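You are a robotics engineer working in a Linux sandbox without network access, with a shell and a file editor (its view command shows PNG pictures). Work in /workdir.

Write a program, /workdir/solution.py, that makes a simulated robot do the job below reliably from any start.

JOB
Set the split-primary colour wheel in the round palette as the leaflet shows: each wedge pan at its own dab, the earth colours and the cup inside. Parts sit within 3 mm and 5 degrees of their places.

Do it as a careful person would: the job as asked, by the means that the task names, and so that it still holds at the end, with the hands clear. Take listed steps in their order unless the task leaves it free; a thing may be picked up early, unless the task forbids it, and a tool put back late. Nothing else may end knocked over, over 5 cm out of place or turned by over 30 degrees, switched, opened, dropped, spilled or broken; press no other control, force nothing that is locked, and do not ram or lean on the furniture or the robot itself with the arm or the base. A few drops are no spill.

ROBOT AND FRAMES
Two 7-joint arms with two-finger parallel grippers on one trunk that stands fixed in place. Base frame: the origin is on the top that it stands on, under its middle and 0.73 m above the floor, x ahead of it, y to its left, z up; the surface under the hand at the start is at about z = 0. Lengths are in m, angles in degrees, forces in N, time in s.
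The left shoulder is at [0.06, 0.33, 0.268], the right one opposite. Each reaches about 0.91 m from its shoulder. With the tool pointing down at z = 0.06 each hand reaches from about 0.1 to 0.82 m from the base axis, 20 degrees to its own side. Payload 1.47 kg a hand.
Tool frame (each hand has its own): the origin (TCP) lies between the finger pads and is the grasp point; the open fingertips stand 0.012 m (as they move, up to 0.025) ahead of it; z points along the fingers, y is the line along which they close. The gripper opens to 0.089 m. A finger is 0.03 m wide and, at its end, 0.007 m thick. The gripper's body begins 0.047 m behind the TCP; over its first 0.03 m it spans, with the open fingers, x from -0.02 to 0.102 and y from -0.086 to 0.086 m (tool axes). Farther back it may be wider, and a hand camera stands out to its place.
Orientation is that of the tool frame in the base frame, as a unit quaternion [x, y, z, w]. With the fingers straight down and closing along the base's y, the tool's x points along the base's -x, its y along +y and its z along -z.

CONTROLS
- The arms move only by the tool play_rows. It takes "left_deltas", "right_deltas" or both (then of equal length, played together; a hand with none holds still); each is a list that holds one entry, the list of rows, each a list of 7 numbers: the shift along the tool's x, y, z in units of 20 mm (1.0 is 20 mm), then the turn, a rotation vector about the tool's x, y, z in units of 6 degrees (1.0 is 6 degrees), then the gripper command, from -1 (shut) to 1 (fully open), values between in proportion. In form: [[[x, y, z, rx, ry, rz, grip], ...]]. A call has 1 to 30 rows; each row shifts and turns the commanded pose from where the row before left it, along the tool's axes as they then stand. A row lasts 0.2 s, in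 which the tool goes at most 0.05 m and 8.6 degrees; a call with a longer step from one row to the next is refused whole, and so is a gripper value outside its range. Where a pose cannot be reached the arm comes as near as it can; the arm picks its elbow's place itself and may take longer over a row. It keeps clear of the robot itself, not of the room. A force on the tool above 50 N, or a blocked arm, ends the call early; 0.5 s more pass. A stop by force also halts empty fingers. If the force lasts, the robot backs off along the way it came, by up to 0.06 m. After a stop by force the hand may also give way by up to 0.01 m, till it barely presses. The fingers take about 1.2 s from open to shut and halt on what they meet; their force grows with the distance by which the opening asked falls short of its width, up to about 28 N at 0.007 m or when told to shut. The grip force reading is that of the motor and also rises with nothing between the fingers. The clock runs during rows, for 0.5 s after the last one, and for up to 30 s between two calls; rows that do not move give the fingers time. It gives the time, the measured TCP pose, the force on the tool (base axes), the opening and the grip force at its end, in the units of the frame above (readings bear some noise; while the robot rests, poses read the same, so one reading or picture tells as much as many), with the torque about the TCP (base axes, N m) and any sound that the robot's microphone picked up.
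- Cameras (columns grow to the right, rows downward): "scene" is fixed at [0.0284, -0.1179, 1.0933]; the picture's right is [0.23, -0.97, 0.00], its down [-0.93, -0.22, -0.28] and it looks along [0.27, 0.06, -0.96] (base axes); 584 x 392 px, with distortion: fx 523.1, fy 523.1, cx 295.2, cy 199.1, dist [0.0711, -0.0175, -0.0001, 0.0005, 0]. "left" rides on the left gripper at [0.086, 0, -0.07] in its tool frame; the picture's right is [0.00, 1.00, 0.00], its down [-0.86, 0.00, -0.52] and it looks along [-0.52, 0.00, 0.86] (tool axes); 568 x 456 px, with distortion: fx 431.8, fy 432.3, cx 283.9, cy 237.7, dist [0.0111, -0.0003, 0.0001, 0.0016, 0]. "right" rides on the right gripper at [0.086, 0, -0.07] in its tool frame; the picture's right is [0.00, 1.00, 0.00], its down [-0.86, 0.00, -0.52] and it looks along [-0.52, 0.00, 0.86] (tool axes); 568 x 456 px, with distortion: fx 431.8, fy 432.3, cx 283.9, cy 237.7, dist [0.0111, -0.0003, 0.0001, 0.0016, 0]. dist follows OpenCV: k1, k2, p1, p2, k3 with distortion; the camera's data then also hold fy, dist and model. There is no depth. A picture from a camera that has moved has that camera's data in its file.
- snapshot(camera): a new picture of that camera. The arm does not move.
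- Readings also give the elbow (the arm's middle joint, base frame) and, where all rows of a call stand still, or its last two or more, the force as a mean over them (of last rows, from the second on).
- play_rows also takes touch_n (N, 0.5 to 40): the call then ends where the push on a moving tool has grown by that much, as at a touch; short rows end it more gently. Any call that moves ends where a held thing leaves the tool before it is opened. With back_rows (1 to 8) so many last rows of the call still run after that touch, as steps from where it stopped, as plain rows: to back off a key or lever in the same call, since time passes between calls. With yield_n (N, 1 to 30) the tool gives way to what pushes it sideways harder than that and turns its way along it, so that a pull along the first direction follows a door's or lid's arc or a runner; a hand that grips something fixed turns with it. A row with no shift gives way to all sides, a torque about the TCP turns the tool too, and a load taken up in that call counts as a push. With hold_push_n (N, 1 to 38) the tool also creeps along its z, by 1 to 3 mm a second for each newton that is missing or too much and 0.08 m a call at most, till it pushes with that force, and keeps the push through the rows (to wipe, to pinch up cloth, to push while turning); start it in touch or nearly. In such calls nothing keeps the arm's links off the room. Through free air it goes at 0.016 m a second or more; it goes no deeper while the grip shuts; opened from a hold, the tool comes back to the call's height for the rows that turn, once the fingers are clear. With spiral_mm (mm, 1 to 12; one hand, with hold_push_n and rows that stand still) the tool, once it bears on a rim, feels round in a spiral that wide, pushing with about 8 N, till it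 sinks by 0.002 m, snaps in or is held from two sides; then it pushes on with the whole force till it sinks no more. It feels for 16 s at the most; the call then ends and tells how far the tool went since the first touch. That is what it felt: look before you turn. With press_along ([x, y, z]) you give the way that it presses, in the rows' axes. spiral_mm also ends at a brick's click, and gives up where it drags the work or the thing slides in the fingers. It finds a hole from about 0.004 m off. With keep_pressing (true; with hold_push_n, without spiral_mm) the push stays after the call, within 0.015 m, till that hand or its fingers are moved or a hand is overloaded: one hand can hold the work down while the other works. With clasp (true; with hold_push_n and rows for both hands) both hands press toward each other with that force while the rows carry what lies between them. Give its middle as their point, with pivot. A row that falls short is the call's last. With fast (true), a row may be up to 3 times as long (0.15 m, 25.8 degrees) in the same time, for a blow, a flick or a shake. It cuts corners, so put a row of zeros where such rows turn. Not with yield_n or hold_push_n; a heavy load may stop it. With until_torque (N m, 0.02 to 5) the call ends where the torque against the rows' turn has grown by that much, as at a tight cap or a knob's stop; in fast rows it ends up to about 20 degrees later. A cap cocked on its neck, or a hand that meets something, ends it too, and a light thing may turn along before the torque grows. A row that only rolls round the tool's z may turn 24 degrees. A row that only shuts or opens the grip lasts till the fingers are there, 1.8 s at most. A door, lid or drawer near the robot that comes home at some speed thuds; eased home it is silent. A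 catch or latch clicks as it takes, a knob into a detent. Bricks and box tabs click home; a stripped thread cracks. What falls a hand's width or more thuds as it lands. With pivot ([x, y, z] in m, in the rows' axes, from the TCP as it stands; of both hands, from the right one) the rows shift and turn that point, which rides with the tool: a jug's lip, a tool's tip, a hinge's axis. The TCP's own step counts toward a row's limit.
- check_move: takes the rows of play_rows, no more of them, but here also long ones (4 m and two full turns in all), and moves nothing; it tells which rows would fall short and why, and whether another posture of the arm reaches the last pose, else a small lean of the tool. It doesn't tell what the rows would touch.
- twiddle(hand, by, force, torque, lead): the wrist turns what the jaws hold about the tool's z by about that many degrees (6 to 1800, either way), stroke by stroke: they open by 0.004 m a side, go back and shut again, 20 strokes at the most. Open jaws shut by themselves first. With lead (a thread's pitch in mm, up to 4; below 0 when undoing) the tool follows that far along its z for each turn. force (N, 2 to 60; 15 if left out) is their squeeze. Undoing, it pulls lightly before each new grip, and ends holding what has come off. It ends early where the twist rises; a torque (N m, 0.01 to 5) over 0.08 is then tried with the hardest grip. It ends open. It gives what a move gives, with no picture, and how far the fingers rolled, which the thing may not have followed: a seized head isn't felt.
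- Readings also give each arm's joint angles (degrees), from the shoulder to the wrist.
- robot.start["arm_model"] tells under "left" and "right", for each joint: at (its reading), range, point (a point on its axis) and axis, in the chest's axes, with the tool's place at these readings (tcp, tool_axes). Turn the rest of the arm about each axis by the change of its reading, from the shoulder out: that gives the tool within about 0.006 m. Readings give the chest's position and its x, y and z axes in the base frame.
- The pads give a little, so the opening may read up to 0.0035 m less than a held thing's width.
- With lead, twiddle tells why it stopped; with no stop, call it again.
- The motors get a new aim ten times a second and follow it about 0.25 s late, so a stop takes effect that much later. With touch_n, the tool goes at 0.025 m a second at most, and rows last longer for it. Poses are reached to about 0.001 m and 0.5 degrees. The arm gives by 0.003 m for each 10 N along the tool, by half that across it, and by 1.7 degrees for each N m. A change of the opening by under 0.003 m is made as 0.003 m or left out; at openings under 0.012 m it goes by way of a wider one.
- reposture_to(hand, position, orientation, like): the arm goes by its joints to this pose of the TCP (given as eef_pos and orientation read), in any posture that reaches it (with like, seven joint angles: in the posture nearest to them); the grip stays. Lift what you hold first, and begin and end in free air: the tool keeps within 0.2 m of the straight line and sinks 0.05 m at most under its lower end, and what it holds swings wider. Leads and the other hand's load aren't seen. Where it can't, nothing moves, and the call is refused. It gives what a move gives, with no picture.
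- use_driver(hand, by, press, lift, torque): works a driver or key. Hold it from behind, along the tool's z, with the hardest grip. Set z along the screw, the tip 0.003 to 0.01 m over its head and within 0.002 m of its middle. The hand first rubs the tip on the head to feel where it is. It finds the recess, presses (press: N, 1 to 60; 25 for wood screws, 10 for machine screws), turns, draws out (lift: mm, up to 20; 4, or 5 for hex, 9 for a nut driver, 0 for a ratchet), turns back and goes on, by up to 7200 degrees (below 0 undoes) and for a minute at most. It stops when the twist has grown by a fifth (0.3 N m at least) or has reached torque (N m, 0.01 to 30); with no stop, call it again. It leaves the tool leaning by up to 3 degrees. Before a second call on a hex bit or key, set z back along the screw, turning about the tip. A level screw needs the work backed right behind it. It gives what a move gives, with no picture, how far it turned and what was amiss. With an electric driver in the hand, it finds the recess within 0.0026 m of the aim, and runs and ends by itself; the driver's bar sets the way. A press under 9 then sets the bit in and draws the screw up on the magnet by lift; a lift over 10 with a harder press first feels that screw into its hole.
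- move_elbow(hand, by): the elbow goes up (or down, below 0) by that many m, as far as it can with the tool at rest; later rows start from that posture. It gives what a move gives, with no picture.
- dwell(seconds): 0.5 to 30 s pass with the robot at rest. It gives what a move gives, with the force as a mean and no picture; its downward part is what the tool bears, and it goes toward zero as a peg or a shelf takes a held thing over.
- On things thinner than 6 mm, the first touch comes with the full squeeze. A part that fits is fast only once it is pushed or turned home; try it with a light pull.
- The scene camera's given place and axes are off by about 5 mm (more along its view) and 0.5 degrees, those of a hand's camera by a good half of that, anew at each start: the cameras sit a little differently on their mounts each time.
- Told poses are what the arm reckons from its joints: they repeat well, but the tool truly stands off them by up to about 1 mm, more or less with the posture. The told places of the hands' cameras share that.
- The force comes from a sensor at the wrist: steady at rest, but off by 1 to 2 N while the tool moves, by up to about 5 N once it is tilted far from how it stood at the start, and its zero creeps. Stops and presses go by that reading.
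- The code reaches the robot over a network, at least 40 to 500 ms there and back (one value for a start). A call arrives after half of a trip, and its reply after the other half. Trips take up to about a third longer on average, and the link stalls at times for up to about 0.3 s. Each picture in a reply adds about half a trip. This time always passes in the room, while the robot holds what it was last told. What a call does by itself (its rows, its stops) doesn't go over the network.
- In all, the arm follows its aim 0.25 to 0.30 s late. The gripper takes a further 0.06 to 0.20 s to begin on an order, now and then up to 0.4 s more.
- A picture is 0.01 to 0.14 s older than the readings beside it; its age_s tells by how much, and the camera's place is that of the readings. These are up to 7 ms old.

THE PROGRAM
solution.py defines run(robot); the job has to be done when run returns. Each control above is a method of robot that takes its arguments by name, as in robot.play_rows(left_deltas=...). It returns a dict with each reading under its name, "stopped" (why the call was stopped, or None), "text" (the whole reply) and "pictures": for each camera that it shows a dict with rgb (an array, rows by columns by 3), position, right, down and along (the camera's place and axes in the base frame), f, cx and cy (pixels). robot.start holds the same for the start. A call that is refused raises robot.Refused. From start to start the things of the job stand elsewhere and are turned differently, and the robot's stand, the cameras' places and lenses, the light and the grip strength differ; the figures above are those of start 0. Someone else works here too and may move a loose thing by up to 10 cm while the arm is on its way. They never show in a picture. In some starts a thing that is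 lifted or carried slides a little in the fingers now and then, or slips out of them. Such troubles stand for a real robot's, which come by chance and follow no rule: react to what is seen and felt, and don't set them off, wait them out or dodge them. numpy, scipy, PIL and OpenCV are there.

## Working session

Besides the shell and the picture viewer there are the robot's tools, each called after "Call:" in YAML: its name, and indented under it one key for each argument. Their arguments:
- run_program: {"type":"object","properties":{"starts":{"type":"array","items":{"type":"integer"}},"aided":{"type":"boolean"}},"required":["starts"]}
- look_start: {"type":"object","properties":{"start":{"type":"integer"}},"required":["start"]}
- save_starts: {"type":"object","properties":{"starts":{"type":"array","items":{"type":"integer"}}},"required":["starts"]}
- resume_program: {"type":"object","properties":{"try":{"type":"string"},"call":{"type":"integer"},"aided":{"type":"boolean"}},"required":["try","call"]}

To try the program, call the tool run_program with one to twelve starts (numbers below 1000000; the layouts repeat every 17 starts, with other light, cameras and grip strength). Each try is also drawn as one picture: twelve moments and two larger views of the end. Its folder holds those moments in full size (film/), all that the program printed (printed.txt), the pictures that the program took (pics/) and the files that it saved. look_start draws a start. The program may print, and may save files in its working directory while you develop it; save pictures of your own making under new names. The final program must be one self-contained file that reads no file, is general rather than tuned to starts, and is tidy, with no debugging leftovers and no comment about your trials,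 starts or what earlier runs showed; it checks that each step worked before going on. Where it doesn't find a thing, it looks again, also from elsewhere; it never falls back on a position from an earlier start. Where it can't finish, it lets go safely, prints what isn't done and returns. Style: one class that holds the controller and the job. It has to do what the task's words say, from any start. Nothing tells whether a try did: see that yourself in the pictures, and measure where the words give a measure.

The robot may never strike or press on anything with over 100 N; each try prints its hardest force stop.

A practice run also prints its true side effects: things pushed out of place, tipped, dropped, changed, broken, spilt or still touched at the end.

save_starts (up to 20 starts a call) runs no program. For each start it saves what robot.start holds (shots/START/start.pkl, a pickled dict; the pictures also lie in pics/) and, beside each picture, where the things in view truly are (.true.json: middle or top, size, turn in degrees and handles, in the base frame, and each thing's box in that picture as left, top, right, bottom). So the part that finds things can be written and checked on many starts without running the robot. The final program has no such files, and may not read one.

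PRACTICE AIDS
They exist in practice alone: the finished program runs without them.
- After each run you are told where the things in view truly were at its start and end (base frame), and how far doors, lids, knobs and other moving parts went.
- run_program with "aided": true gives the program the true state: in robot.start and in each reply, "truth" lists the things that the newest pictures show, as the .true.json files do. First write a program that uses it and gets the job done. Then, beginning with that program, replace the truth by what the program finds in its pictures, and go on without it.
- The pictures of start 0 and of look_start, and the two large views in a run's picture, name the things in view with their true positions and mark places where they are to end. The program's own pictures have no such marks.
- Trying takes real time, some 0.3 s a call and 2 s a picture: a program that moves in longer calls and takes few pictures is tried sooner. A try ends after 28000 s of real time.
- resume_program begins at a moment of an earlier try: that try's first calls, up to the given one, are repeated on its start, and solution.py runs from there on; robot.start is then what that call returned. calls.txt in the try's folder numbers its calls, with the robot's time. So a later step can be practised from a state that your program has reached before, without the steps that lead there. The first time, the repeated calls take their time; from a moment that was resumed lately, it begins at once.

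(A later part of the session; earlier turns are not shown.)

View /workdir/runs/002_start1/pics/000_scene.png

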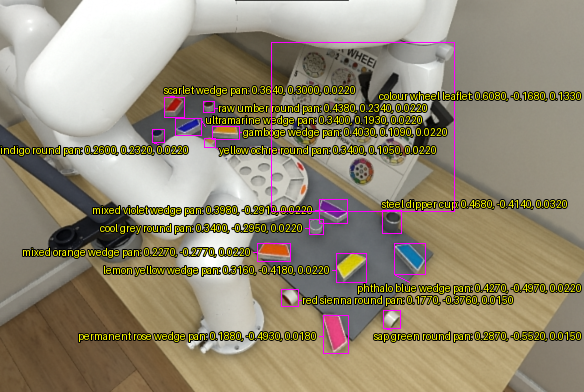

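View /workdir/runs/002_start1/pics/000_left.png

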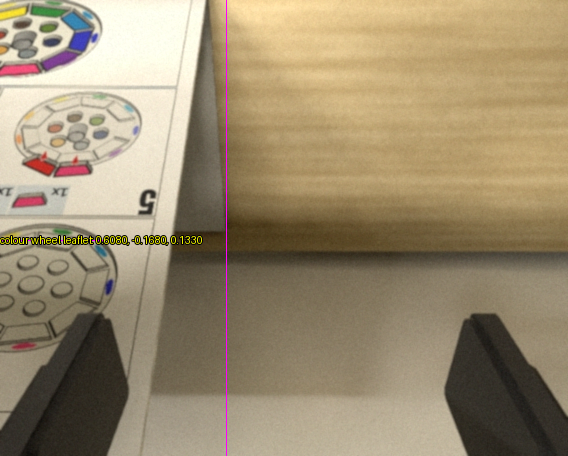

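```bash
cd /workdir; cat > tab.py <<'E'
import json,pickle,sys
import numpy as np
for s in range(17):
    d=pickle.load(open(f'shots/{s}/start.pkl','rb'))
    th={}
    for c in ['scene','left','right']:
        for t in json.load(open(f'shots/{s}/pics/000_{c}.true.json'))['things']:
            th[t['name']]=t
    p=d['pictures']['scene']
    print('== start',s,'L',d['left_eef_pos'],'R',d['right_eef_pos'],'cam',p['position'],p['along'],p['f'],p['rgb'].shape,d['pictures']['left']['rgb'].shape,d['pictures']['left']['f'],d['chest position'])
    print(d['left_joint angles'],d['right_joint angles'])
    for n,t in th.items():
        print('  ',n.ljust(28),t.get('centre'),t['size'],t['yaw'],t['tilt'],t['foot_top_z'],{k:v for k,v in t.items() if k not in('name','centre','size','yaw','tilt','foot_top_z','box')} or '')
E
python3 tab.py
```

```text
== start 0 L [0.384, 0.0788, 0.3292] R [0.3903, -0.2481, 0.3491] cam [ 0.0284 -0.1179  1.0933] [ 0.2711  0.0644 -0.9604] 523.1 (392, 584, 3) (456, 568, 3) 431.8 [0.0001, -0.0, 0.2682]
[39.7, -13.5, -1.7, 114.5, -0.4, 79.0, -141.8] [75.7, -40.8, -41.6, 120.9, -25.7, 91.8, -139.1]
   scarlet wedge pan            [0.308, 0.327, 0.022] [0.072, 0.031, 0.02] -118.0 0 [0.012, 0.032] 
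   mixed orange wedge pan       [0.214, -0.239, 0.022] [0.072, 0.031, 0.02] -82.0 0 [0.012, 0.032] 
   gamboge wedge pan            [0.452, 0.162, 0.022] [0.072, 0.031, 0.02] -71.0 0 [0.012, 0.032] 
   lemon yellow wedge pan       [0.34, -0.333, 0.022] [0.072, 0.031, 0.02] 178.0 0 [0.012, 0.032] 
   mixed green wedge pan        [0.245, 0.19, 0.022] [0.072, 0.031, 0.02] -112.0 0 [0.012, 0.032] 
   phthalo blue wedge pan       [0.416, -0.49, 0.015] [0.072, 0.031, 0.02] -179.0 28 [-0.001, 0.031] 
   ultramarine wedge pan        [0.34, 0.227, 0.022] [0.072, 0.031, 0.02] -52.0 0 [0.012, 0.032] 
   mixed violet wedge pan       [0.459, -0.236, 0.022] [0.072, 0.031, 0.02] -63.0 0 [0.012, 0.032] 
   permanent rose wedge pan     [0.309, -0.467, 0.022] [0.072, 0.031, 0.02] -171.0 0 [0.012, 0.032] 
   yellow ochre round pan       [0.34, 0.155, 0.022] [0.03, 0.03, 0.02] -90.0 0 [0.012, 0.032] 
   red sienna round pan         [0.175, -0.333, 0.015] [0.03, 0.03, 0.02] 95.0 90 [-0.003, 0.032] 
   raw umber round pan          [0.437, 0.293, 0.022] [0.03, 0.03, 0.02] 67.0 0 [0.012, 0.032] 
   sap green round pan          [0.34, -0.383, 0.022] [0.03, 0.03, 0.02] -111.0 0 [0.012, 0.032] 
   indigo round pan             [0.181, 0.238, 0.01] [0.03, 0.03, 0.02] -116.0 0 [0.0, 0.02] 
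   cool grey round pan          [0.39, -0.208, 0.022] [0.03, 0.03, 0.02] 148.0 0 [0.012, 0.032] 
   steel dipper cup             [0.435, -0.363, 0.032] [0.036, 0.036, 0.04] -90.0 0 [0.012, 0.052] 
== start 1 L [0.5907, 0.0957, 0.2745] R [0.4048, -0.4036, 0.3412] cam [-0.1094 -0.6763  0.8292] [ 0.4477  0.4496 -0.7729] 427.0 (392, 584, 3) (456, 568, 3) 431.8 [0.0001, 0.0001, 0.2679]
[1.1, 23.1, 29.3, 82.1, -11.3, 77.8, -149.2] [-61.0, -32.3, 36.2, 121.2, 18.4, 86.1, 149.4]
   scarlet wedge pan            [0.364, 0.3, 0.022] [0.072, 0.031, 0.02] 27.0 0 [0.012, 0.032] 
   mixed orange wedge pan       [0.227, -0.277, 0.022] [0.072, 0.031, 0.02] 128.0 0 [0.012, 0.032] 
   gamboge wedge pan            [0.403, 0.109, 0.022] [0.072, 0.031, 0.02] 130.0 0 [0.012, 0.032] 
   lemon yellow wedge pan       [0.316, -0.418, 0.022] [0.072, 0.031, 0.02] 178.0 0 [0.012, 0.032] 
   phthalo blue wedge pan       [0.427, -0.497, 0.022] [0.072, 0.031, 0.02] 77.0 0 [0.012, 0.032] 
   ultramarine wedge pan        [0.34, 0.193, 0.022] [0.072, 0.031, 0.02] -3.0 0 [0.012, 0.032] 
   mixed violet wedge pan       [0.398, -0.291, 0.022] [0.072, 0.031, 0.02] -80.0 0 [0.012, 0.032] 
   permanent rose wedge pan     [0.188, -0.493, 0.018] [0.072, 0.031, 0.02] 60.0 18 [-0.001, 0.038] 
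   yellow ochre round pan       [0.34, 0.105, 0.022] [0.03, 0.03, 0.02] -90.0 0 [0.012, 0.032] 
   red sienna round pan         [0.177, -0.376, 0.015] [0.03, 0.03, 0.02] -91.0 90 [-0.003, 0.032] 
   raw umber round pan          [0.438, 0.234, 0.022] [0.03, 0.03, 0.02] 91.0 0 [0.012, 0.032] 
   sap green round pan          [0.287, -0.552, 0.015] [0.03, 0.03, 0.02] -1.0 90 [-0.006, 0.036] 
   indigo round pan             [0.26, 0.232, 0.022] [0.03, 0.03, 0.02] -134.0 0 [0.012, 0.032] 
   cool grey round pan          [0.34, -0.295, 0.022] [0.03, 0.03, 0.02] -90.0 0 [0.012, 0.032] 
   steel dipper cup             [0.468, -0.414, 0.032] [0.036, 0.036, 0.04] 86.0 0 [0.012, 0.052] 
   colour wheel leaflet         [0.608, -0.168, 0.133] [0.42, 0.193, 0.265] -90.0 0 [0.0, 0.265] 
== start 2 L [0.3867, -0.0615, 0.2911] R [0.0726, -0.7305, 0.3055] cam [-0.1435 -0.6209  1.4047] [ 0.2583  0.3075 -0.9158] 505.6 (392, 584, 3) (456, 568, 3) 431.8 [-0.0, 0.0, 0.2679]
[44.5, 6.2, 6.0, 99.1, -0.7, 74.8, -129.4] [-84.8, -15.2, -3.0, 120.0, -0.8, 75.3, 92.5]
   scarlet wedge pan            [0.318, 0.22, 0.022] [0.072, 0.031, 0.02] 86.0 0 [0.012, 0.032] 
   gamboge wedge pan            [0.371, 0.023, 0.022] [0.072, 0.031, 0.02] 27.0 0 [0.012, 0.032] 
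   lemon yellow wedge pan       [0.303, -0.456, 0.022] [0.072, 0.031, 0.02] -152.0 0 [0.012, 0.032] 
   mixed green wedge pan        [0.214, 0.029, 0.022] [0.072, 0.031, 0.02] -176.0 0 [0.012, 0.032] 
   phthalo blue wedge pan       [0.417, -0.497, 0.022] [0.072, 0.031, 0.02] -17.0 0 [0.012, 0.032] 
   ultramarine wedge pan        [0.258, 0.145, 0.022] [0.072, 0.031, 0.02] -82.0 0 [0.012, 0.032] 
   mixed violet wedge pan       [0.384, -0.331, 0.022] [0.072, 0.031, 0.02] 173.0 0 [0.012, 0.032] 
   permanent rose wedge pan     [0.151, -0.543, 0.022] [0.072, 0.031, 0.02] -20.0 0 [0.012, 0.032] 
   yellow ochre round pan       [0.29, 0.055, 0.022] [0.03, 0.03, 0.02] -90.0 0 [0.012, 0.032] 
   red sienna round pan         [0.204, -0.472, 0.022] [0.03, 0.03, 0.02] 174.0 0 [0.012, 0.032] 
   raw umber round pan          [0.452, 0.198, 0.015] [0.03, 0.03, 0.02] 90.0 90 [-0.003, 0.032] 
   sap green round pan          [0.253, -0.554, 0.022] [0.03, 0.03, 0.02] -93.0 0 [0.012, 0.032] 
   indigo round pan             [0.124, 0.144, 0.015] [0.03, 0.03, 0.02] 87.0 90 [-0.006, 0.036] 
   cool grey round pan          [0.29, -0.345, 0.022] [0.03, 0.03, 0.02] -90.0 0 [0.012, 0.032] 
   steel dipper cup             [0.395, -0.388, 0.032] [0.036, 0.036, 0.04] 23.0 0 [0.012, 0.052] 
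   colour wheel leaflet         [0.552, -0.164, 0.133] [0.42, 0.193, 0.265] -88.0 0 [0.0, 0.265] 
== start 3 L [0.388, 0.0515, 0.2802] R [0.3917, -0.2463, 0.3464] cam [ 0.0205 -0.9114  0.4413] [ 0.4326  0.8158 -0.384 ] 466.3 (392, 584, 3) (456, 568, 3) 431.8 [-0.0001, -0.0002, 0.268]
[40.1, -9.1, 0.2, 118.2, 0.0, 71.0, -139.7] [75.9, -40.5, -41.9, 121.1, -25.8, 91.2, -139.1]
   scarlet wedge pan            [0.391, 0.337, 0.022] [0.072, 0.031, 0.02] 165.0 0 [0.012, 0.032] 
   mixed orange wedge pan       [0.251, -0.21, 0.022] [0.072, 0.031, 0.02] 170.0 0 [0.012, 0.032] 
   gamboge wedge pan            [0.432, 0.155, 0.022] [0.072, 0.031, 0.02] 169.0 0 [0.012, 0.032] 
   lemon yellow wedge pan       [0.351, -0.365, 0.022] [0.072, 0.031, 0.02] 113.0 0 [0.012, 0.032] 
   mixed green wedge pan        [0.221, 0.14, 0.022] [0.072, 0.031, 0.02] 91.0 0 [0.012, 0.032] 
   phthalo blue wedge pan       [0.478, -0.43, 0.022] [0.072, 0.031, 0.02] -57.0 0 [0.012, 0.032] 
   ultramarine wedge pan        [0.371, 0.238, 0.022] [0.072, 0.031, 0.02] 61.0 0 [0.012, 0.032] 
   mixed violet wedge pan       [0.447, -0.242, 0.022] [0.072, 0.031, 0.02] -118.0 0 [0.012, 0.032] 
   permanent rose wedge pan     [0.242, -0.455, 0.022] [0.072, 0.031, 0.02] -155.0 0 [0.012, 0.032] 
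   yellow ochre round pan       [0.34, 0.167, 0.022] [0.03, 0.03, 0.02] 105.0 0 [0.012, 0.032] 
   red sienna round pan         [0.281, -0.318, 0.022] [0.03, 0.03, 0.02] 115.0 0 [0.012, 0.032] 
   raw umber round pan          [0.433, 0.259, 0.022] [0.03, 0.03, 0.02] -93.0 0 [0.012, 0.032] 
   sap green round pan          [0.35, -0.445, 0.022] [0.03, 0.03, 0.02] -146.0 0 [0.012, 0.032] 
   cool grey round pan          [0.335, -0.203, 0.022] [0.03, 0.03, 0.02] 89.0 0 [0.012, 0.032] 
   steel dipper cup             [0.432, -0.333, 0.032] [0.036, 0.036, 0.04] -90.0 0 [0.012, 0.052] 
   round palette                [0.34, -0.045, 0.02] [0.252, 0.252, 0.015] -90.0 0 [0.012, 0.027] 
== start 4 L [0.3775, 0.1047, 0.2938] R [0.3834, -0.259, 0.3182] cam [ 0.0634 -0.915   0.5519] [ 0.3174  0.8095 -0.494 ] 461.3 (392, 584, 3) (456, 568, 3) 431.8 [-0.0001, -0.0, 0.2679]
[49.9, -17.9, -12.6, 123.8, -4.0, 73.6, -141.0] [73.0, -44.0, -41.9, 127.5, -27.7, 88.3, -138.9]
   scarlet wedge pan            [0.364, 0.348, 0.022] [0.072, 0.031, 0.02] -42.0 0 [0.012, 0.032] 
   mixed orange wedge pan       [0.248, -0.245, 0.022] [0.072, 0.031, 0.02] 8.0 0 [0.012, 0.032] 
   gamboge wedge pan            [0.465, 0.135, 0.022] [0.072, 0.031, 0.02] -71.0 0 [0.012, 0.032] 
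   lemon yellow wedge pan       [0.352, -0.315, 0.022] [0.072, 0.031, 0.02] 0.0 0 [0.012, 0.032] 
   mixed green wedge pan        [0.258, 0.141, 0.022] [0.072, 0.031, 0.02] -56.0 0 [0.012, 0.032] 
   phthalo blue wedge pan       [0.453, -0.461, 0.022] [0.072, 0.031, 0.02] -143.0 0 [0.012, 0.032] 
   ultramarine wedge pan        [0.327, 0.219, 0.022] [0.072, 0.031, 0.02] -12.0 0 [0.012, 0.032] 
   mixed violet wedge pan       [0.432, -0.245, 0.022] [0.072, 0.031, 0.02] 0.0 0 [0.012, 0.032] 
   permanent rose wedge pan     [0.258, -0.46, 0.022] [0.072, 0.031, 0.02] -148.0 0 [0.012, 0.032] 
   yellow ochre round pan       [0.377, 0.131, 0.022] [0.03, 0.03, 0.02] 162.0 0 [0.012, 0.032] 
   red sienna round pan         [0.26, -0.317, 0.022] [0.03, 0.03, 0.02] 163.0 0 [0.012, 0.032] 
   raw umber round pan          [0.476, 0.287, 0.022] [0.03, 0.03, 0.02] 92.0 0 [0.012, 0.032] 
   sap green round pan          [0.314, -0.379, 0.022] [0.03, 0.03, 0.02] 4.0 0 [0.012, 0.032] 
   indigo round pan             [0.186, 0.239, 0.015] [0.03, 0.03, 0.02] 51.0 30 [-0.004, 0.034] 
   cool grey round pan          [0.34, -0.245, 0.022] [0.03, 0.03, 0.02] -90.0 0 [0.012, 0.032] 
   steel dipper cup             [0.462, -0.326, 0.032] [0.036, 0.036, 0.04] -25.0 0 [0.012, 0.052] 
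== start 5 L [0.4309, 0.2608, 0.3303] R [0.3585, -0.1588, 0.3283] cam [0.0075 0.0017 1.0786] [ 0.3195  0.0151 -0.9475] 484.0 (392, 584, 3) (456, 568, 3) 431.8 [-0.0001, -0.0001, 0.2682]
[65.8, -29.3, -42.8, 119.1, -19.5, 83.6, -150.8] [60.1, -29.1, -23.2, 125.3, -11.2, 82.0, -138.9]
   scarlet wedge pan            [0.354, 0.42, 0.022] [0.072, 0.031, 0.02] -106.0 0 [0.012, 0.032] 
   mixed orange wedge pan       [0.233, -0.122, 0.022] [0.072, 0.031, 0.02] -134.0 0 [0.012, 0.032] 
   gamboge wedge pan            [0.39, 0.234, 0.022] [0.072, 0.031, 0.02] 98.0 0 [0.012, 0.032] 
   lemon yellow wedge pan       [0.36, -0.277, 0.022] [0.072, 0.031, 0.02] 177.0 0 [0.012, 0.032] 
   mixed green wedge pan        [0.234, 0.281, 0.022] [0.072, 0.031, 0.02] -145.0 0 [0.012, 0.032] 
   phthalo blue wedge pan       [0.429, -0.374, 0.022] [0.072, 0.031, 0.02] 136.0 0 [0.012, 0.032] 
   ultramarine wedge pan        [0.34, 0.343, 0.022] [0.072, 0.031, 0.02] -3.0 0 [0.012, 0.032] 
   mixed violet wedge pan       [0.465, -0.164, 0.022] [0.072, 0.031, 0.02] -106.0 0 [0.012, 0.032] 
   permanent rose wedge pan     [0.206, -0.325, 0.022] [0.072, 0.031, 0.02] -149.0 0 [0.012, 0.032] 
   yellow ochre round pan       [0.34, 0.255, 0.022] [0.03, 0.03, 0.02] -90.0 0 [0.012, 0.032] 
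   red sienna round pan         [0.188, -0.205, 0.016] [0.03, 0.03, 0.02] 63.0 36 [-0.004, 0.036] 
   raw umber round pan          [0.423, 0.382, 0.022] [0.03, 0.03, 0.02] 118.0 0 [0.012, 0.032] 
   sap green round pan          [0.348, -0.397, 0.015] [0.03, 0.03, 0.02] -1.0 90 [-0.003, 0.032] 
   indigo round pan             [0.163, 0.394, 0.01] [0.03, 0.03, 0.02] 105.0 0 [0.0, 0.02] 
   cool grey round pan          [0.355, -0.104, 0.022] [0.03, 0.03, 0.02] -160.0 0 [0.012, 0.032] 
   steel dipper cup             [0.474, -0.242, 0.032] [0.036, 0.036, 0.04] -109.0 0 [0.012, 0.052] 
== start 6 L [0.5058, -0.0035, 0.3048] R [0.0682, -0.7304, 0.3263] cam [ 0.0492 -0.9124  0.8841] [ 0.3375  0.5826 -0.7393] 417.3 (392, 584, 3) (456, 568, 3) 431.8 [-0.0001, 0.0001, 0.2682]
[20.3, 16.6, 20.1, 84.3, -5.7, 80.1, -139.5] [-86.9, -15.3, -1.7, 116.6, -0.4, 78.7, 91.6]
   scarlet wedge pan            [0.398, 0.161, 0.022] [0.072, 0.031, 0.02] 157.0 0 [0.012, 0.032] 
   mixed orange wedge pan       [0.239, -0.414, 0.022] [0.072, 0.031, 0.02] 41.0 0 [0.012, 0.032] 
   gamboge wedge pan            [0.429, -0.013, 0.022] [0.072, 0.031, 0.02] -66.0 0 [0.012, 0.032] 
   lemon yellow wedge pan       [0.339, -0.506, 0.022] [0.072, 0.031, 0.02] 89.0 0 [0.012, 0.032] 
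   phthalo blue wedge pan       [0.452, -0.568, 0.022] [0.072, 0.031, 0.02] 124.0 0 [0.012, 0.032] 
   ultramarine wedge pan        [0.315, 0.078, 0.022] [0.072, 0.031, 0.02] -75.0 0 [0.012, 0.032] 
   mixed violet wedge pan       [0.452, -0.359, 0.022] [0.072, 0.031, 0.02] 165.0 0 [0.012, 0.032] 
   permanent rose wedge pan     [0.249, -0.591, 0.022] [0.072, 0.031, 0.02] 175.0 0 [0.012, 0.032] 
   yellow ochre round pan       [0.345, -0.026, 0.022] [0.03, 0.03, 0.02] 127.0 0 [0.012, 0.032] 
   red sienna round pan         [0.205, -0.498, 0.022] [0.03, 0.03, 0.02] 176.0 0 [0.012, 0.032] 
   raw umber round pan          [0.445, 0.089, 0.022] [0.03, 0.03, 0.02] -74.0 0 [0.012, 0.032] 
   sap green round pan          [0.329, -0.647, 0.015] [0.03, 0.03, 0.02] -2.0 90 [-0.003, 0.032] 
   cool grey round pan          [0.38, -0.405, 0.022] [0.03, 0.03, 0.02] 164.0 0 [0.012, 0.032] 
   steel dipper cup             [0.405, -0.493, 0.032] [0.036, 0.036, 0.04] -31.0 0 [0.012, 0.052] 
   colour wheel leaflet         [0.604, -0.273, 0.133] [0.42, 0.193, 0.265] -90.0 0 [0.0, 0.265] 
   round palette                [0.34, -0.195, 0.02] [0.252, 0.252, 0.015] -90.0 0 [0.012, 0.027] 
== start 7 L [0.4195, 0.1958, 0.2752] R [0.3676, -0.134, 0.3452] cam [-0.0769  0.0802  1.0657] [ 0.3805 -0.0697 -0.9222] 510.2 (392, 584, 3) (456, 568, 3) 431.8 [-0.0001, -0.0001, 0.268]
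[38.3, -18.8, -15.6, 127.4, -5.3, 70.9, -154.8] [60.0, -24.0, -21.7, 119.2, -8.7, 83.4, -139.0]
   scarlet wedge pan            [0.284, 0.459, 0.022] [0.072, 0.031, 0.02] 52.0 0 [0.012, 0.032] 
   mixed orange wedge pan       [0.217, -0.108, 0.022] [0.072, 0.031, 0.02] -175.0 0 [0.012, 0.032] 
   gamboge wedge pan            [0.432, 0.255, 0.022] [0.072, 0.031, 0.02] 169.0 0 [0.012, 0.032] 
   lemon yellow wedge pan       [0.31, -0.224, 0.022] [0.072, 0.031, 0.02] -91.0 0 [0.012, 0.032] 
   mixed green wedge pan        [0.248, 0.255, 0.022] [0.072, 0.031, 0.02] 170.0 0 [0.012, 0.032] 
   phthalo blue wedge pan       [0.368, -0.325, 0.022] [0.072, 0.031, 0.02] 83.0 0 [0.012, 0.032] 
   ultramarine wedge pan        [0.365, 0.333, 0.022] [0.072, 0.031, 0.02] -2.0 0 [0.012, 0.032] 
   mixed violet wedge pan       [0.4, -0.159, 0.022] [0.072, 0.031, 0.02] 110.0 0 [0.012, 0.032] 
   permanent rose wedge pan     [0.261, -0.297, 0.022] [0.072, 0.031, 0.02] 88.0 0 [0.012, 0.032] 
   yellow ochre round pan       [0.34, 0.255, 0.022] [0.03, 0.03, 0.02] -90.0 0 [0.012, 0.032] 
   red sienna round pan         [0.259, -0.207, 0.022] [0.03, 0.03, 0.02] 46.0 0 [0.012, 0.032] 
   raw umber round pan          [0.502, 0.322, 0.015] [0.03, 0.03, 0.02] -87.0 90 [-0.006, 0.036] 
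   sap green round pan          [0.275, -0.402, 0.015] [0.03, 0.03, 0.02] -4.0 90 [-0.003, 0.032] 
   indigo round pan             [0.206, 0.381, 0.022] [0.03, 0.03, 0.02] 11.0 0 [0.012, 0.032] 
   cool grey round pan          [0.337, -0.116, 0.022] [0.03, 0.03, 0.02] -173.0 0 [0.012, 0.032] 
   steel dipper cup             [0.432, -0.233, 0.032] [0.036, 0.036, 0.04] -90.0 0 [0.012, 0.052] 
== start 8 L [0.3698, 0.1296, 0.3079] R [0.4062, -0.2218, 0.2736] cam [-0.0062 -0.1225  1.0786] [ 0.3241  0.0861 -0.9421] 523.1 (392, 584, 3) (456, 568, 3) 431.8 [0.0, 0.0, 0.2678]
< truncated lines 146-161 >
...139.0 0 [0.012, 0.032] 
   steel dipper cup             [0.479, -0.369, 0.032] [0.036, 0.036, 0.04] 81.0 0 [0.012, 0.052] 
== start 9 L [0.3797, 0.0932, 0.3108] R [0.3936, -0.2437, 0.2931] cam [-0.0289 -0.9012  0.4474] [ 0.4877  0.7906 -0.3702] 501.6 (392, 584, 3) (456, 568, 3) 431.8 [-0.0001, 0.0, 0.2681]
[37.5, -15.7, -0.8, 119.5, -0.2, 76.2, -143.3] [75.0, -41.4, -44.9, 129.7, -28.1, 83.2, -138.1]
   scarlet wedge pan            [0.34, 0.331, 0.022] [0.072, 0.031, 0.02] 173.0 0 [0.012, 0.032] 
   mixed orange wedge pan       [0.276, -0.226, 0.022] [0.072, 0.031, 0.02] -51.0 0 [0.012, 0.032] 
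   gamboge wedge pan            [0.432, 0.155, 0.022] [0.072, 0.031, 0.02] 169.0 0 [0.012, 0.032] 
   lemon yellow wedge pan       [0.34, -0.333, 0.022] [0.072, 0.031, 0.02] 178.0 0 [0.012, 0.032] 
   phthalo blue wedge pan       [0.411, -0.47, 0.022] [0.072, 0.031, 0.02] 149.0 0 [0.012, 0.032] 
   ultramarine wedge pan        [0.34, 0.243, 0.022] [0.072, 0.031, 0.02] -3.0 0 [0.012, 0.032] 
   mixed violet wedge pan       [0.432, -0.245, 0.022] [0.072, 0.031, 0.02] 0.0 0 [0.012, 0.032] 
   permanent rose wedge pan     [0.313, -0.47, 0.022] [0.072, 0.031, 0.02] -80.0 0 [0.012, 0.032] 
   yellow ochre round pan       [0.339, 0.174, 0.022] [0.03, 0.03, 0.02] -45.0 0 [0.012, 0.032] 
   red sienna round pan         [0.217, -0.313, 0.022] [0.03, 0.03, 0.02] -125.0 0 [0.012, 0.032] 
   raw umber round pan          [0.416, 0.21, 0.022] [0.03, 0.03, 0.02] 19.0 0 [0.012, 0.032] 
   sap green round pan          [0.354, -0.392, 0.022] [0.03, 0.03, 0.02] -27.0 0 [0.012, 0.032] 
   cool grey round pan          [0.34, -0.245, 0.022] [0.03, 0.03, 0.02] -90.0 0 [0.012, 0.032] 
   steel dipper cup             [0.47, -0.341, 0.032] [0.036, 0.036, 0.04] -72.0 0 [0.012, 0.052] 
   round palette                [0.34, -0.045, 0.02] [0.252, 0.252, 0.015] -90.0 0 [0.012, 0.027] 
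   colour wheel board           [0.34, -0.045, 0.006] [0.86, 0.28, 0.012] -90.0 0 [0.0, 0.012] 
== start 10 L [0.3857, 0.0687, 0.3587] R [0.4133, -0.3162, 0.2636] cam [ 0.0157 -0.0554  1.138 ] [ 0.2339 -0.0121 -0.9722] 523.1 (392, 584, 3) (456, 568, 3) 431.8 [-0.0001, -0.0, 0.2679]
[39.9, -11.6, -1.0, 107.8, -0.2, 83.7, -141.1] [67.5, -42.7, -50.6, 132.3, -32.2, 79.8, -148.0]
   scarlet wedge pan            [0.279, 0.292, 0.022] [0.072, 0.031, 0.02] 125.0 0 [0.012, 0.032] 
   mixed orange wedge pan       [0.253, -0.289, 0.022] [0.072, 0.031, 0.02] -88.0 0 [0.012, 0.032] 
   gamboge wedge pan            [0.382, 0.105, 0.022] [0.072, 0.031, 0.02] 169.0 0 [0.012, 0.032] 
   lemon yellow wedge pan       [0.288, -0.37, 0.022] [0.072, 0.031, 0.02] 148.0 0 [0.012, 0.032] 
   mixed green wedge pan        [0.134, 0.081, 0.015] [0.072, 0.031, 0.02] -89.0 27 [-0.001, 0.031] 
   phthalo blue wedge pan       [0.44, -0.534, 0.015] [0.072, 0.031, 0.02] 50.0 30 [-0.001, 0.032] 
   ultramarine wedge pan        [0.275, 0.191, 0.022] [0.072, 0.031, 0.02] -12.0 0 [0.012, 0.032] 
   mixed violet wedge pan       [0.396, -0.276, 0.022] [0.072, 0.031, 0.02] -134.0 0 [0.012, 0.032] 
   permanent rose wedge pan     [0.141, -0.453, 0.019] [0.072, 0.031, 0.02] -177.0 18 [-0.001, 0.04] 
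   yellow ochre round pan       [0.29, 0.105, 0.022] [0.03, 0.03, 0.02] -90.0 0 [0.012, 0.032] 
   red sienna round pan         [0.17, -0.362, 0.022] [0.03, 0.03, 0.02] -147.0 0 [0.012, 0.032] 
   raw umber round pan          [0.382, 0.166, 0.022] [0.03, 0.03, 0.02] 120.0 0 [0.012, 0.032] 
   sap green round pan          [0.276, -0.444, 0.022] [0.03, 0.03, 0.02] -157.0 0 [0.012, 0.032] 
   indigo round pan             [0.152, 0.228, 0.022] [0.03, 0.03, 0.02] 149.0 0 [0.012, 0.032] 
   cool grey round pan          [0.312, -0.255, 0.022] [0.03, 0.03, 0.02] -13.0 0 [0.012, 0.032] 
   steel dipper cup             [0.421, -0.382, 0.032] [0.036, 0.036, 0.04] -159.0 0 [0.012, 0.052] 
== start 11 L [0.3928, 0.2447, 0.2714] R [0.3721, -0.121, 0.3596] cam [-0.0924 -0.0025  0.7877] [ 0.4899 -0.0176 -0.8716] 229.5 (392, 584, 3) (456, 568, 3) 431.8 [0.0001, 0.0, 0.2681]
[35.9, -27.6, -18.0, 134.6, -8.6, 72.1, -157.5] [59.5, -21.2, -20.5, 114.9, -7.3, 85.0, -139.2]
   scarlet wedge pan            [0.338, 0.457, 0.022] [0.072, 0.031, 0.02] -26.0 0 [0.012, 0.032] 
   mixed orange wedge pan       [0.188, -0.108, 0.019] [0.072, 0.031, 0.02] 15.0 15 [-0.001, 0.038] 
   gamboge wedge pan            [0.412, 0.245, 0.022] [0.072, 0.031, 0.02] -133.0 0 [0.012, 0.032] 
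   lemon yellow wedge pan       [0.384, -0.206, 0.022] [0.072, 0.031, 0.02] -154.0 0 [0.012, 0.032] 
   mixed green wedge pan        [0.172, 0.298, 0.016] [0.072, 0.031, 0.02] 87.0 90 [0.0, 0.031] 
   phthalo blue wedge pan       [0.419, -0.363, 0.022] [0.072, 0.031, 0.02] 123.0 0 [0.012, 0.032] 
   ultramarine wedge pan        [0.308, 0.362, 0.022] [0.072, 0.031, 0.02] 99.0 0 [0.012, 0.032] 
   mixed violet wedge pan       [0.458, -0.13, 0.022] [0.072, 0.031, 0.02] -92.0 0 [0.012, 0.032] 
   permanent rose wedge pan     [0.214, -0.342, 0.022] [0.072, 0.031, 0.02] 46.0 0 [0.012, 0.032] 
   yellow ochre round pan       [0.334, 0.219, 0.022] [0.03, 0.03, 0.02] 179.0 0 [0.012, 0.032] 
   red sienna round pan         [0.226, -0.166, 0.022] [0.03, 0.03, 0.02] -14.0 0 [0.012, 0.032] 
   raw umber round pan          [0.474, 0.395, 0.022] [0.03, 0.03, 0.02] 31.0 0 [0.012, 0.032] 
   sap green round pan          [0.317, -0.357, 0.022] [0.03, 0.03, 0.02] 167.0 0 [0.012, 0.032] 
   indigo round pan             [0.234, 0.383, 0.022] [0.03, 0.03, 0.02] -38.0 0 [0.012, 0.032] 
   cool grey round pan          [0.378, -0.108, 0.022] [0.03, 0.03, 0.02] -40.0 0 [0.012, 0.032] 
   steel dipper cup             [0.534, -0.205, 0.018] [0.036, 0.036, 0.04] 100.0 90 [-0.005, 0.041] 
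== start 12 L [0.4554, 0.0818, 0.2577] R [0.4659, -0.3499, 0.2715] cam [ 0.0575 -0.084   1.0876] [ 0.2486 -0.014  -0.9685] 523.1 (392, 584, 3) (456, 568, 3) 431.8 [-0.0001, 0.0001, 0.2679]
[26.5, -1.5, 5.5, 113.7, 0.2, 67.8, -147.9] [70.8, -33.0, -60.2, 122.4, -29.0, 77.2, -157.9]
   scarlet wedge pan            [0.313, 0.328, 0.022] [0.072, 0.031, 0.02] -45.0 0 [0.012, 0.032] 
   mixed orange wedge pan       [0.292, -0.241, 0.022] [0.072, 0.031, 0.02] -92.0 0 [0.012, 0.032] 
   gamboge wedge pan            [0.414, 0.173, 0.022] [0.072, 0.031, 0.02] -169.0 0 [0.012, 0.032] 
   lemon yellow wedge pan       [0.395, -0.342, 0.022] [0.072, 0.031, 0.02] -94.0 0 [0.012, 0.032] 
   mixed green wedge pan        [0.226, 0.167, 0.022] [0.072, 0.031, 0.02] 15.0 0 [0.012, 0.032] 
   phthalo blue wedge pan       [0.475, -0.436, 0.022] [0.072, 0.031, 0.02] 102.0 0 [0.012, 0.032] 
   ultramarine wedge pan        [0.34, 0.243, 0.022] [0.072, 0.031, 0.02] -3.0 0 [0.012, 0.032] 
   mixed violet wedge pan       [0.447, -0.225, 0.022] [0.072, 0.031, 0.02] 87.0 0 [0.012, 0.032] 
   permanent rose wedge pan     [0.268, -0.472, 0.022] [0.072, 0.031, 0.02] -97.0 0 [0.012, 0.032] 
   yellow ochre round pan       [0.34, 0.155, 0.022] [0.03, 0.03, 0.02] -90.0 0 [0.012, 0.032] 
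   red sienna round pan         [0.175, -0.306, 0.015] [0.03, 0.03, 0.02] -87.0 90 [-0.003, 0.032] 
   raw umber round pan          [0.427, 0.295, 0.022] [0.03, 0.03, 0.02] 3.0 0 [0.012, 0.032] 
   sap green round pan          [0.35, -0.459, 0.022] [0.03, 0.03, 0.02] 21.0 0 [0.012, 0.032] 
   indigo round pan             [0.184, 0.274, 0.01] [0.03, 0.03, 0.02] 101.0 0 [0.0, 0.02] 
   cool grey round pan          [0.364, -0.219, 0.022] [0.03, 0.03, 0.02] 112.0 0 [0.012, 0.032] 
   steel dipper cup             [0.455, -0.302, 0.032] [0.036, 0.036, 0.04] 35.0 0 [0.012, 0.052] 
== start 13 L [0.391, 0.2483, 0.297] R [0.3739, -0.1159, 0.32] cam [-0.014   0.1858  1.0449] [ 0.3125 -0.1729 -0.934 ] 523.1 (392, 584, 3) (456, 568, 3) 431.8 [0.0, 0.0001, 0.268]
[35.4, -28.5, -17.4, 131.1, -8.3, 76.4, -157.8] [47.2, -19.6, -10.8, 121.2, -3.7, 78.2, -142.2]
   scarlet wedge pan            [0.309, 0.399, 0.022] [0.072, 0.031, 0.02] 78.0 0 [0.012, 0.032] 
   mixed orange wedge pan       [0.19, -0.163, 0.019] [0.072, 0.031, 0.02] 30.0 16 [-0.001, 0.039] 
   gamboge wedge pan            [0.432, 0.255, 0.022] [0.072, 0.031, 0.02] 169.0 0 [0.012, 0.032] 
   lemon yellow wedge pan       [0.296, -0.224, 0.022] [0.072, 0.031, 0.02] -40.0 0 [0.012, 0.032] 
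   mixed green wedge pan        [0.281, 0.246, 0.022] [0.072, 0.031, 0.02] 135.0 0 [0.012, 0.032] 
   phthalo blue wedge pan       [0.464, -0.338, 0.022] [0.072, 0.031, 0.02] 27.0 0 [0.012, 0.032] 
   ultramarine wedge pan        [0.377, 0.359, 0.022] [0.072, 0.031, 0.02] -79.0 0 [0.012, 0.032] 
   mixed violet wedge pan       [0.407, -0.13, 0.022] [0.072, 0.031, 0.02] 171.0 0 [0.012, 0.032] 
   permanent rose wedge pan     [0.212, -0.333, 0.022] [0.072, 0.031, 0.02] 77.0 0 [0.012, 0.032] 
   yellow ochre round pan       [0.356, 0.234, 0.022] [0.03, 0.03, 0.02] -59.0 0 [0.012, 0.032] 
   red sienna round pan         [0.223, -0.255, 0.022] [0.03, 0.03, 0.02] 5.0 0 [0.012, 0.032] 
   raw umber round pan          [0.493, 0.378, 0.015] [0.03, 0.03, 0.02] 35.0 33 [-0.004, 0.035] 
   sap green round pan          [0.308, -0.396, 0.015] [0.03, 0.03, 0.02] 178.0 90 [-0.003, 0.032] 
   indigo round pan             [0.186, 0.364, 0.015] [0.03, 0.03, 0.02] 86.0 31 [-0.001, 0.032] 
   cool grey round pan          [0.33, -0.115, 0.022] [0.03, 0.03, 0.02] -174.0 0 [0.012, 0.032] 
   steel dipper cup             [0.449, -0.243, 0.032] [0.036, 0.036, 0.04] 36.0 0 [0.012, 0.052] 
== start 14 L [0.3697, 0.1272, 0.3362] R [0.391, -0.2472, 0.2842] cam [-0.0994  0.3086  0.9031] [ 0.4144 -0.3566 -0.8373] 430.2 (392, 584, 3) (456, 568, 3) 431.8 [0.0002, -0.0001, 0.268]
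[61.1, -23.0, -22.3, 119.8, -8.8, 81.8, -138.2] [74.2, -42.1, -45.1, 131.5, -28.7, 82.2, -138.2]
   scarlet wedge pan            [0.358, 0.304, 0.022] [0.072, 0.031, 0.02] 159.0 0 [0.012, 0.032] 
   mixed orange wedge pan       [0.248, -0.245, 0.022] [0.072, 0.031, 0.02] 8.0 0 [0.012, 0.032] 
   gamboge wedge pan            [0.432, 0.155, 0.022] [0.072, 0.031, 0.02] 169.0 0 [0.012, 0.032] 
   lemon yellow wedge pan       [0.34, -0.333, 0.022] [0.072, 0.031, 0.02] 178.0 0 [0.012, 0.032] 
   mixed green wedge pan        [0.233, 0.148, 0.022] [0.072, 0.031, 0.02] 43.0 0 [0.012, 0.032] 
   phthalo blue wedge pan       [0.494, -0.398, 0.015] [0.072, 0.031, 0.02] 90.0 31 [-0.001, 0.032] 
   ultramarine wedge pan        [0.34, 0.243, 0.022] [0.072, 0.031, 0.02] -3.0 0 [0.012, 0.032] 
   mixed violet wedge pan       [0.432, -0.245, 0.022] [0.072, 0.031, 0.02] 0.0 0 [0.012, 0.032] 
   permanent rose wedge pan     [0.246, -0.439, 0.022] [0.072, 0.031, 0.02] -31.0 0 [0.012, 0.032] 
   yellow ochre round pan       [0.34, 0.155, 0.022] [0.03, 0.03, 0.02] -90.0 0 [0.012, 0.032] 
   red sienna round pan         [0.267, -0.373, 0.022] [0.03, 0.03, 0.02] 104.0 0 [0.012, 0.032] 
   raw umber round pan          [0.432, 0.243, 0.022] [0.03, 0.03, 0.02] -90.0 0 [0.012, 0.032] 
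   sap green round pan          [0.33, -0.391, 0.022] [0.03, 0.03, 0.02] -99.0 0 [0.012, 0.032] 
   indigo round pan             [0.149, 0.22, 0.01] [0.03, 0.03, 0.02] 143.0 0 [0.0, 0.02] 
   cool grey round pan          [0.351, -0.214, 0.022] [0.03, 0.03, 0.02] -129.0 0 [0.012, 0.032] 
   steel dipper cup             [0.415, -0.347, 0.032] [0.036, 0.036, 0.04] -35.0 0 [0.012, 0.052] 
== start 15 L [0.4108, 0.2127, 0.2875] R [0.4872, -0.1222, 0.2813] cam [-0.1239  0.4521  0.8999] [ 0.4587 -0.4542 -0.7637] 523.1 (392, 584, 3) (456, 568, 3) 431.8 [-0.0001, -0.0001, 0.268]
[82.8, -37.0, -49.9, 126.4, -27.8, 80.6, -135.7] [21.3, -0.6, 4.6, 108.8, 0.0, 71.8, -154.2]
   scarlet wedge pan            [0.374, 0.433, 0.022] [0.072, 0.031, 0.02] 31.0 0 [0.012, 0.032] 
   mixed orange wedge pan       [0.263, -0.125, 0.022] [0.072, 0.031, 0.02] -151.0 0 [0.012, 0.032] 
   gamboge wedge pan            [0.432, 0.255, 0.022] [0.072, 0.031, 0.02] 169.0 0 [0.012, 0.032] 
   lemon yellow wedge pan       [0.368, -0.209, 0.022] [0.072, 0.031, 0.02] 92.0 0 [0.012, 0.032] 
   mixed green wedge pan        [0.221, 0.23, 0.022] [0.072, 0.031, 0.02] -43.0 0 [0.012, 0.032] 
   phthalo blue wedge pan       [0.404, -0.322, 0.022] [0.072, 0.031, 0.02] 150.0 0 [0.012, 0.032] 
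   ultramarine wedge pan        [0.374, 0.331, 0.022] [0.072, 0.031, 0.02] 88.0 0 [0.012, 0.032] 
   mixed violet wedge pan       [0.432, -0.145, 0.022] [0.072, 0.031, 0.02] 0.0 0 [0.012, 0.032] 
   permanent rose wedge pan     [0.201, -0.253, 0.022] [0.072, 0.031, 0.02] 8.0 0 [0.012, 0.032] 
   yellow ochre round pan       [0.357, 0.224, 0.022] [0.03, 0.03, 0.02] -31.0 0 [0.012, 0.032] 
   red sienna round pan         [0.266, -0.199, 0.022] [0.03, 0.03, 0.02] -173.0 0 [0.012, 0.032] 
   raw umber round pan          [0.462, 0.327, 0.022] [0.03, 0.03, 0.02] 7.0 0 [0.012, 0.032] 
   sap green round pan          [0.315, -0.342, 0.022] [0.03, 0.03, 0.02] -87.0 0 [0.012, 0.032] 
   cool grey round pan          [0.36, -0.116, 0.022] [0.03, 0.03, 0.02] 176.0 0 [0.012, 0.032] 
   steel dipper cup             [0.471, -0.205, 0.032] [0.036, 0.036, 0.04] -57.0 0 [0.012, 0.052] 
   colour wheel leaflet         [0.604, 0.046, 0.133] [0.42, 0.193, 0.265] -90.0 0 [0.0, 0.265] 
== start 16 L [0.3881, 0.0522, 0.3128] R [0.404, -0.2258, 0.2847] cam [-0.1056  0.0647  1.052 ] [ 0.3652 -0.1067 -0.9248] 523.1 (392, 584, 3) (456, 568, 3) 431.8 [-0.0002, 0.0, 0.2679]
[35.0, -9.8, 4.8, 113.5, 0.9, 76.1, -140.5] [77.8, -37.8, -47.1, 128.8, -27.2, 80.2, -137.6]
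   scarlet wedge pan            [0.286, 0.359, 0.022] [0.072, 0.031, 0.02] 145.0 0 [0.012, 0.032] 
   mixed orange wedge pan       [0.236, -0.274, 0.022] [0.072, 0.031, 0.02] 47.0 0 [0.012, 0.032] 
   gamboge wedge pan            [0.382, 0.155, 0.022] [0.072, 0.031, 0.02] 169.0 0 [0.012, 0.032] 
   lemon yellow wedge pan       [0.304, -0.356, 0.022] [0.072, 0.031, 0.02] 15.0 0 [0.012, 0.032] 
   mixed green wedge pan        [0.194, 0.139, 0.022] [0.072, 0.031, 0.02] 54.0 0 [0.012, 0.032] 
   phthalo blue wedge pan       [0.356, -0.46, 0.022] [0.072, 0.031, 0.02] 148.0 0 [0.012, 0.032] 
   ultramarine wedge pan        [0.33, 0.25, 0.022] [0.072, 0.031, 0.02] -71.0 0 [0.012, 0.032] 
   mixed violet wedge pan       [0.382, -0.245, 0.022] [0.072, 0.031, 0.02] 0.0 0 [0.012, 0.032] 
   permanent rose wedge pan     [0.221, -0.49, 0.015] [0.072, 0.031, 0.02] 176.0 31 [-0.001, 0.032] 
   yellow ochre round pan       [0.283, 0.136, 0.022] [0.03, 0.03, 0.02] 144.0 0 [0.012, 0.032] 
   red sienna round pan         [0.207, -0.399, 0.022] [0.03, 0.03, 0.02] -87.0 0 [0.012, 0.032] 
   raw umber round pan          [0.398, 0.273, 0.022] [0.03, 0.03, 0.02] -67.0 0 [0.012, 0.032] 
   sap green round pan          [0.29, -0.421, 0.022] [0.03, 0.03, 0.02] -90.0 0 [0.012, 0.032] 
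   indigo round pan             [0.215, 0.291, 0.022] [0.03, 0.03, 0.02] -64.0 0 [0.012, 0.032] 
   cool grey round pan          [0.285, -0.208, 0.022] [0.03, 0.03, 0.02] 176.0 0 [0.012, 0.032] 
   steel dipper cup             [0.413, -0.36, 0.032] [0.036, 0.036, 0.04] 11.0 0 [0.012, 0.052] 
```

```bash
cd /workdir; mkdir -p v; python3 -c "
import pickle,cv2,numpy as np
ims=[]
for s in range(17):
    d=pickle.load(open(f'shots/{s}/start.pkl','rb'))
    im=cv2.resize(d['pictures']['scene']['rgb'],(584,392))[:,:,::-1].copy()
    cv2.putText(im,str(s),(5,25),0,1,(0,0,255),2)
    ims.append(im)
ims.append(ims[0]*0)
cv2.imwrite('v/a.png',np.vstack([np.hstack(ims[i:i+3]) for i in (0,3,6)]))
cv2.imwrite('v/b.png',np.vstack([np.hstack(ims[i:i+3]) for i in (9,12,15)]))
import scipy;print(cv2.__version__,scipy.__version__,np.__version__)
"
```

```text
4.12.0 1.16.1 2.3.5
```

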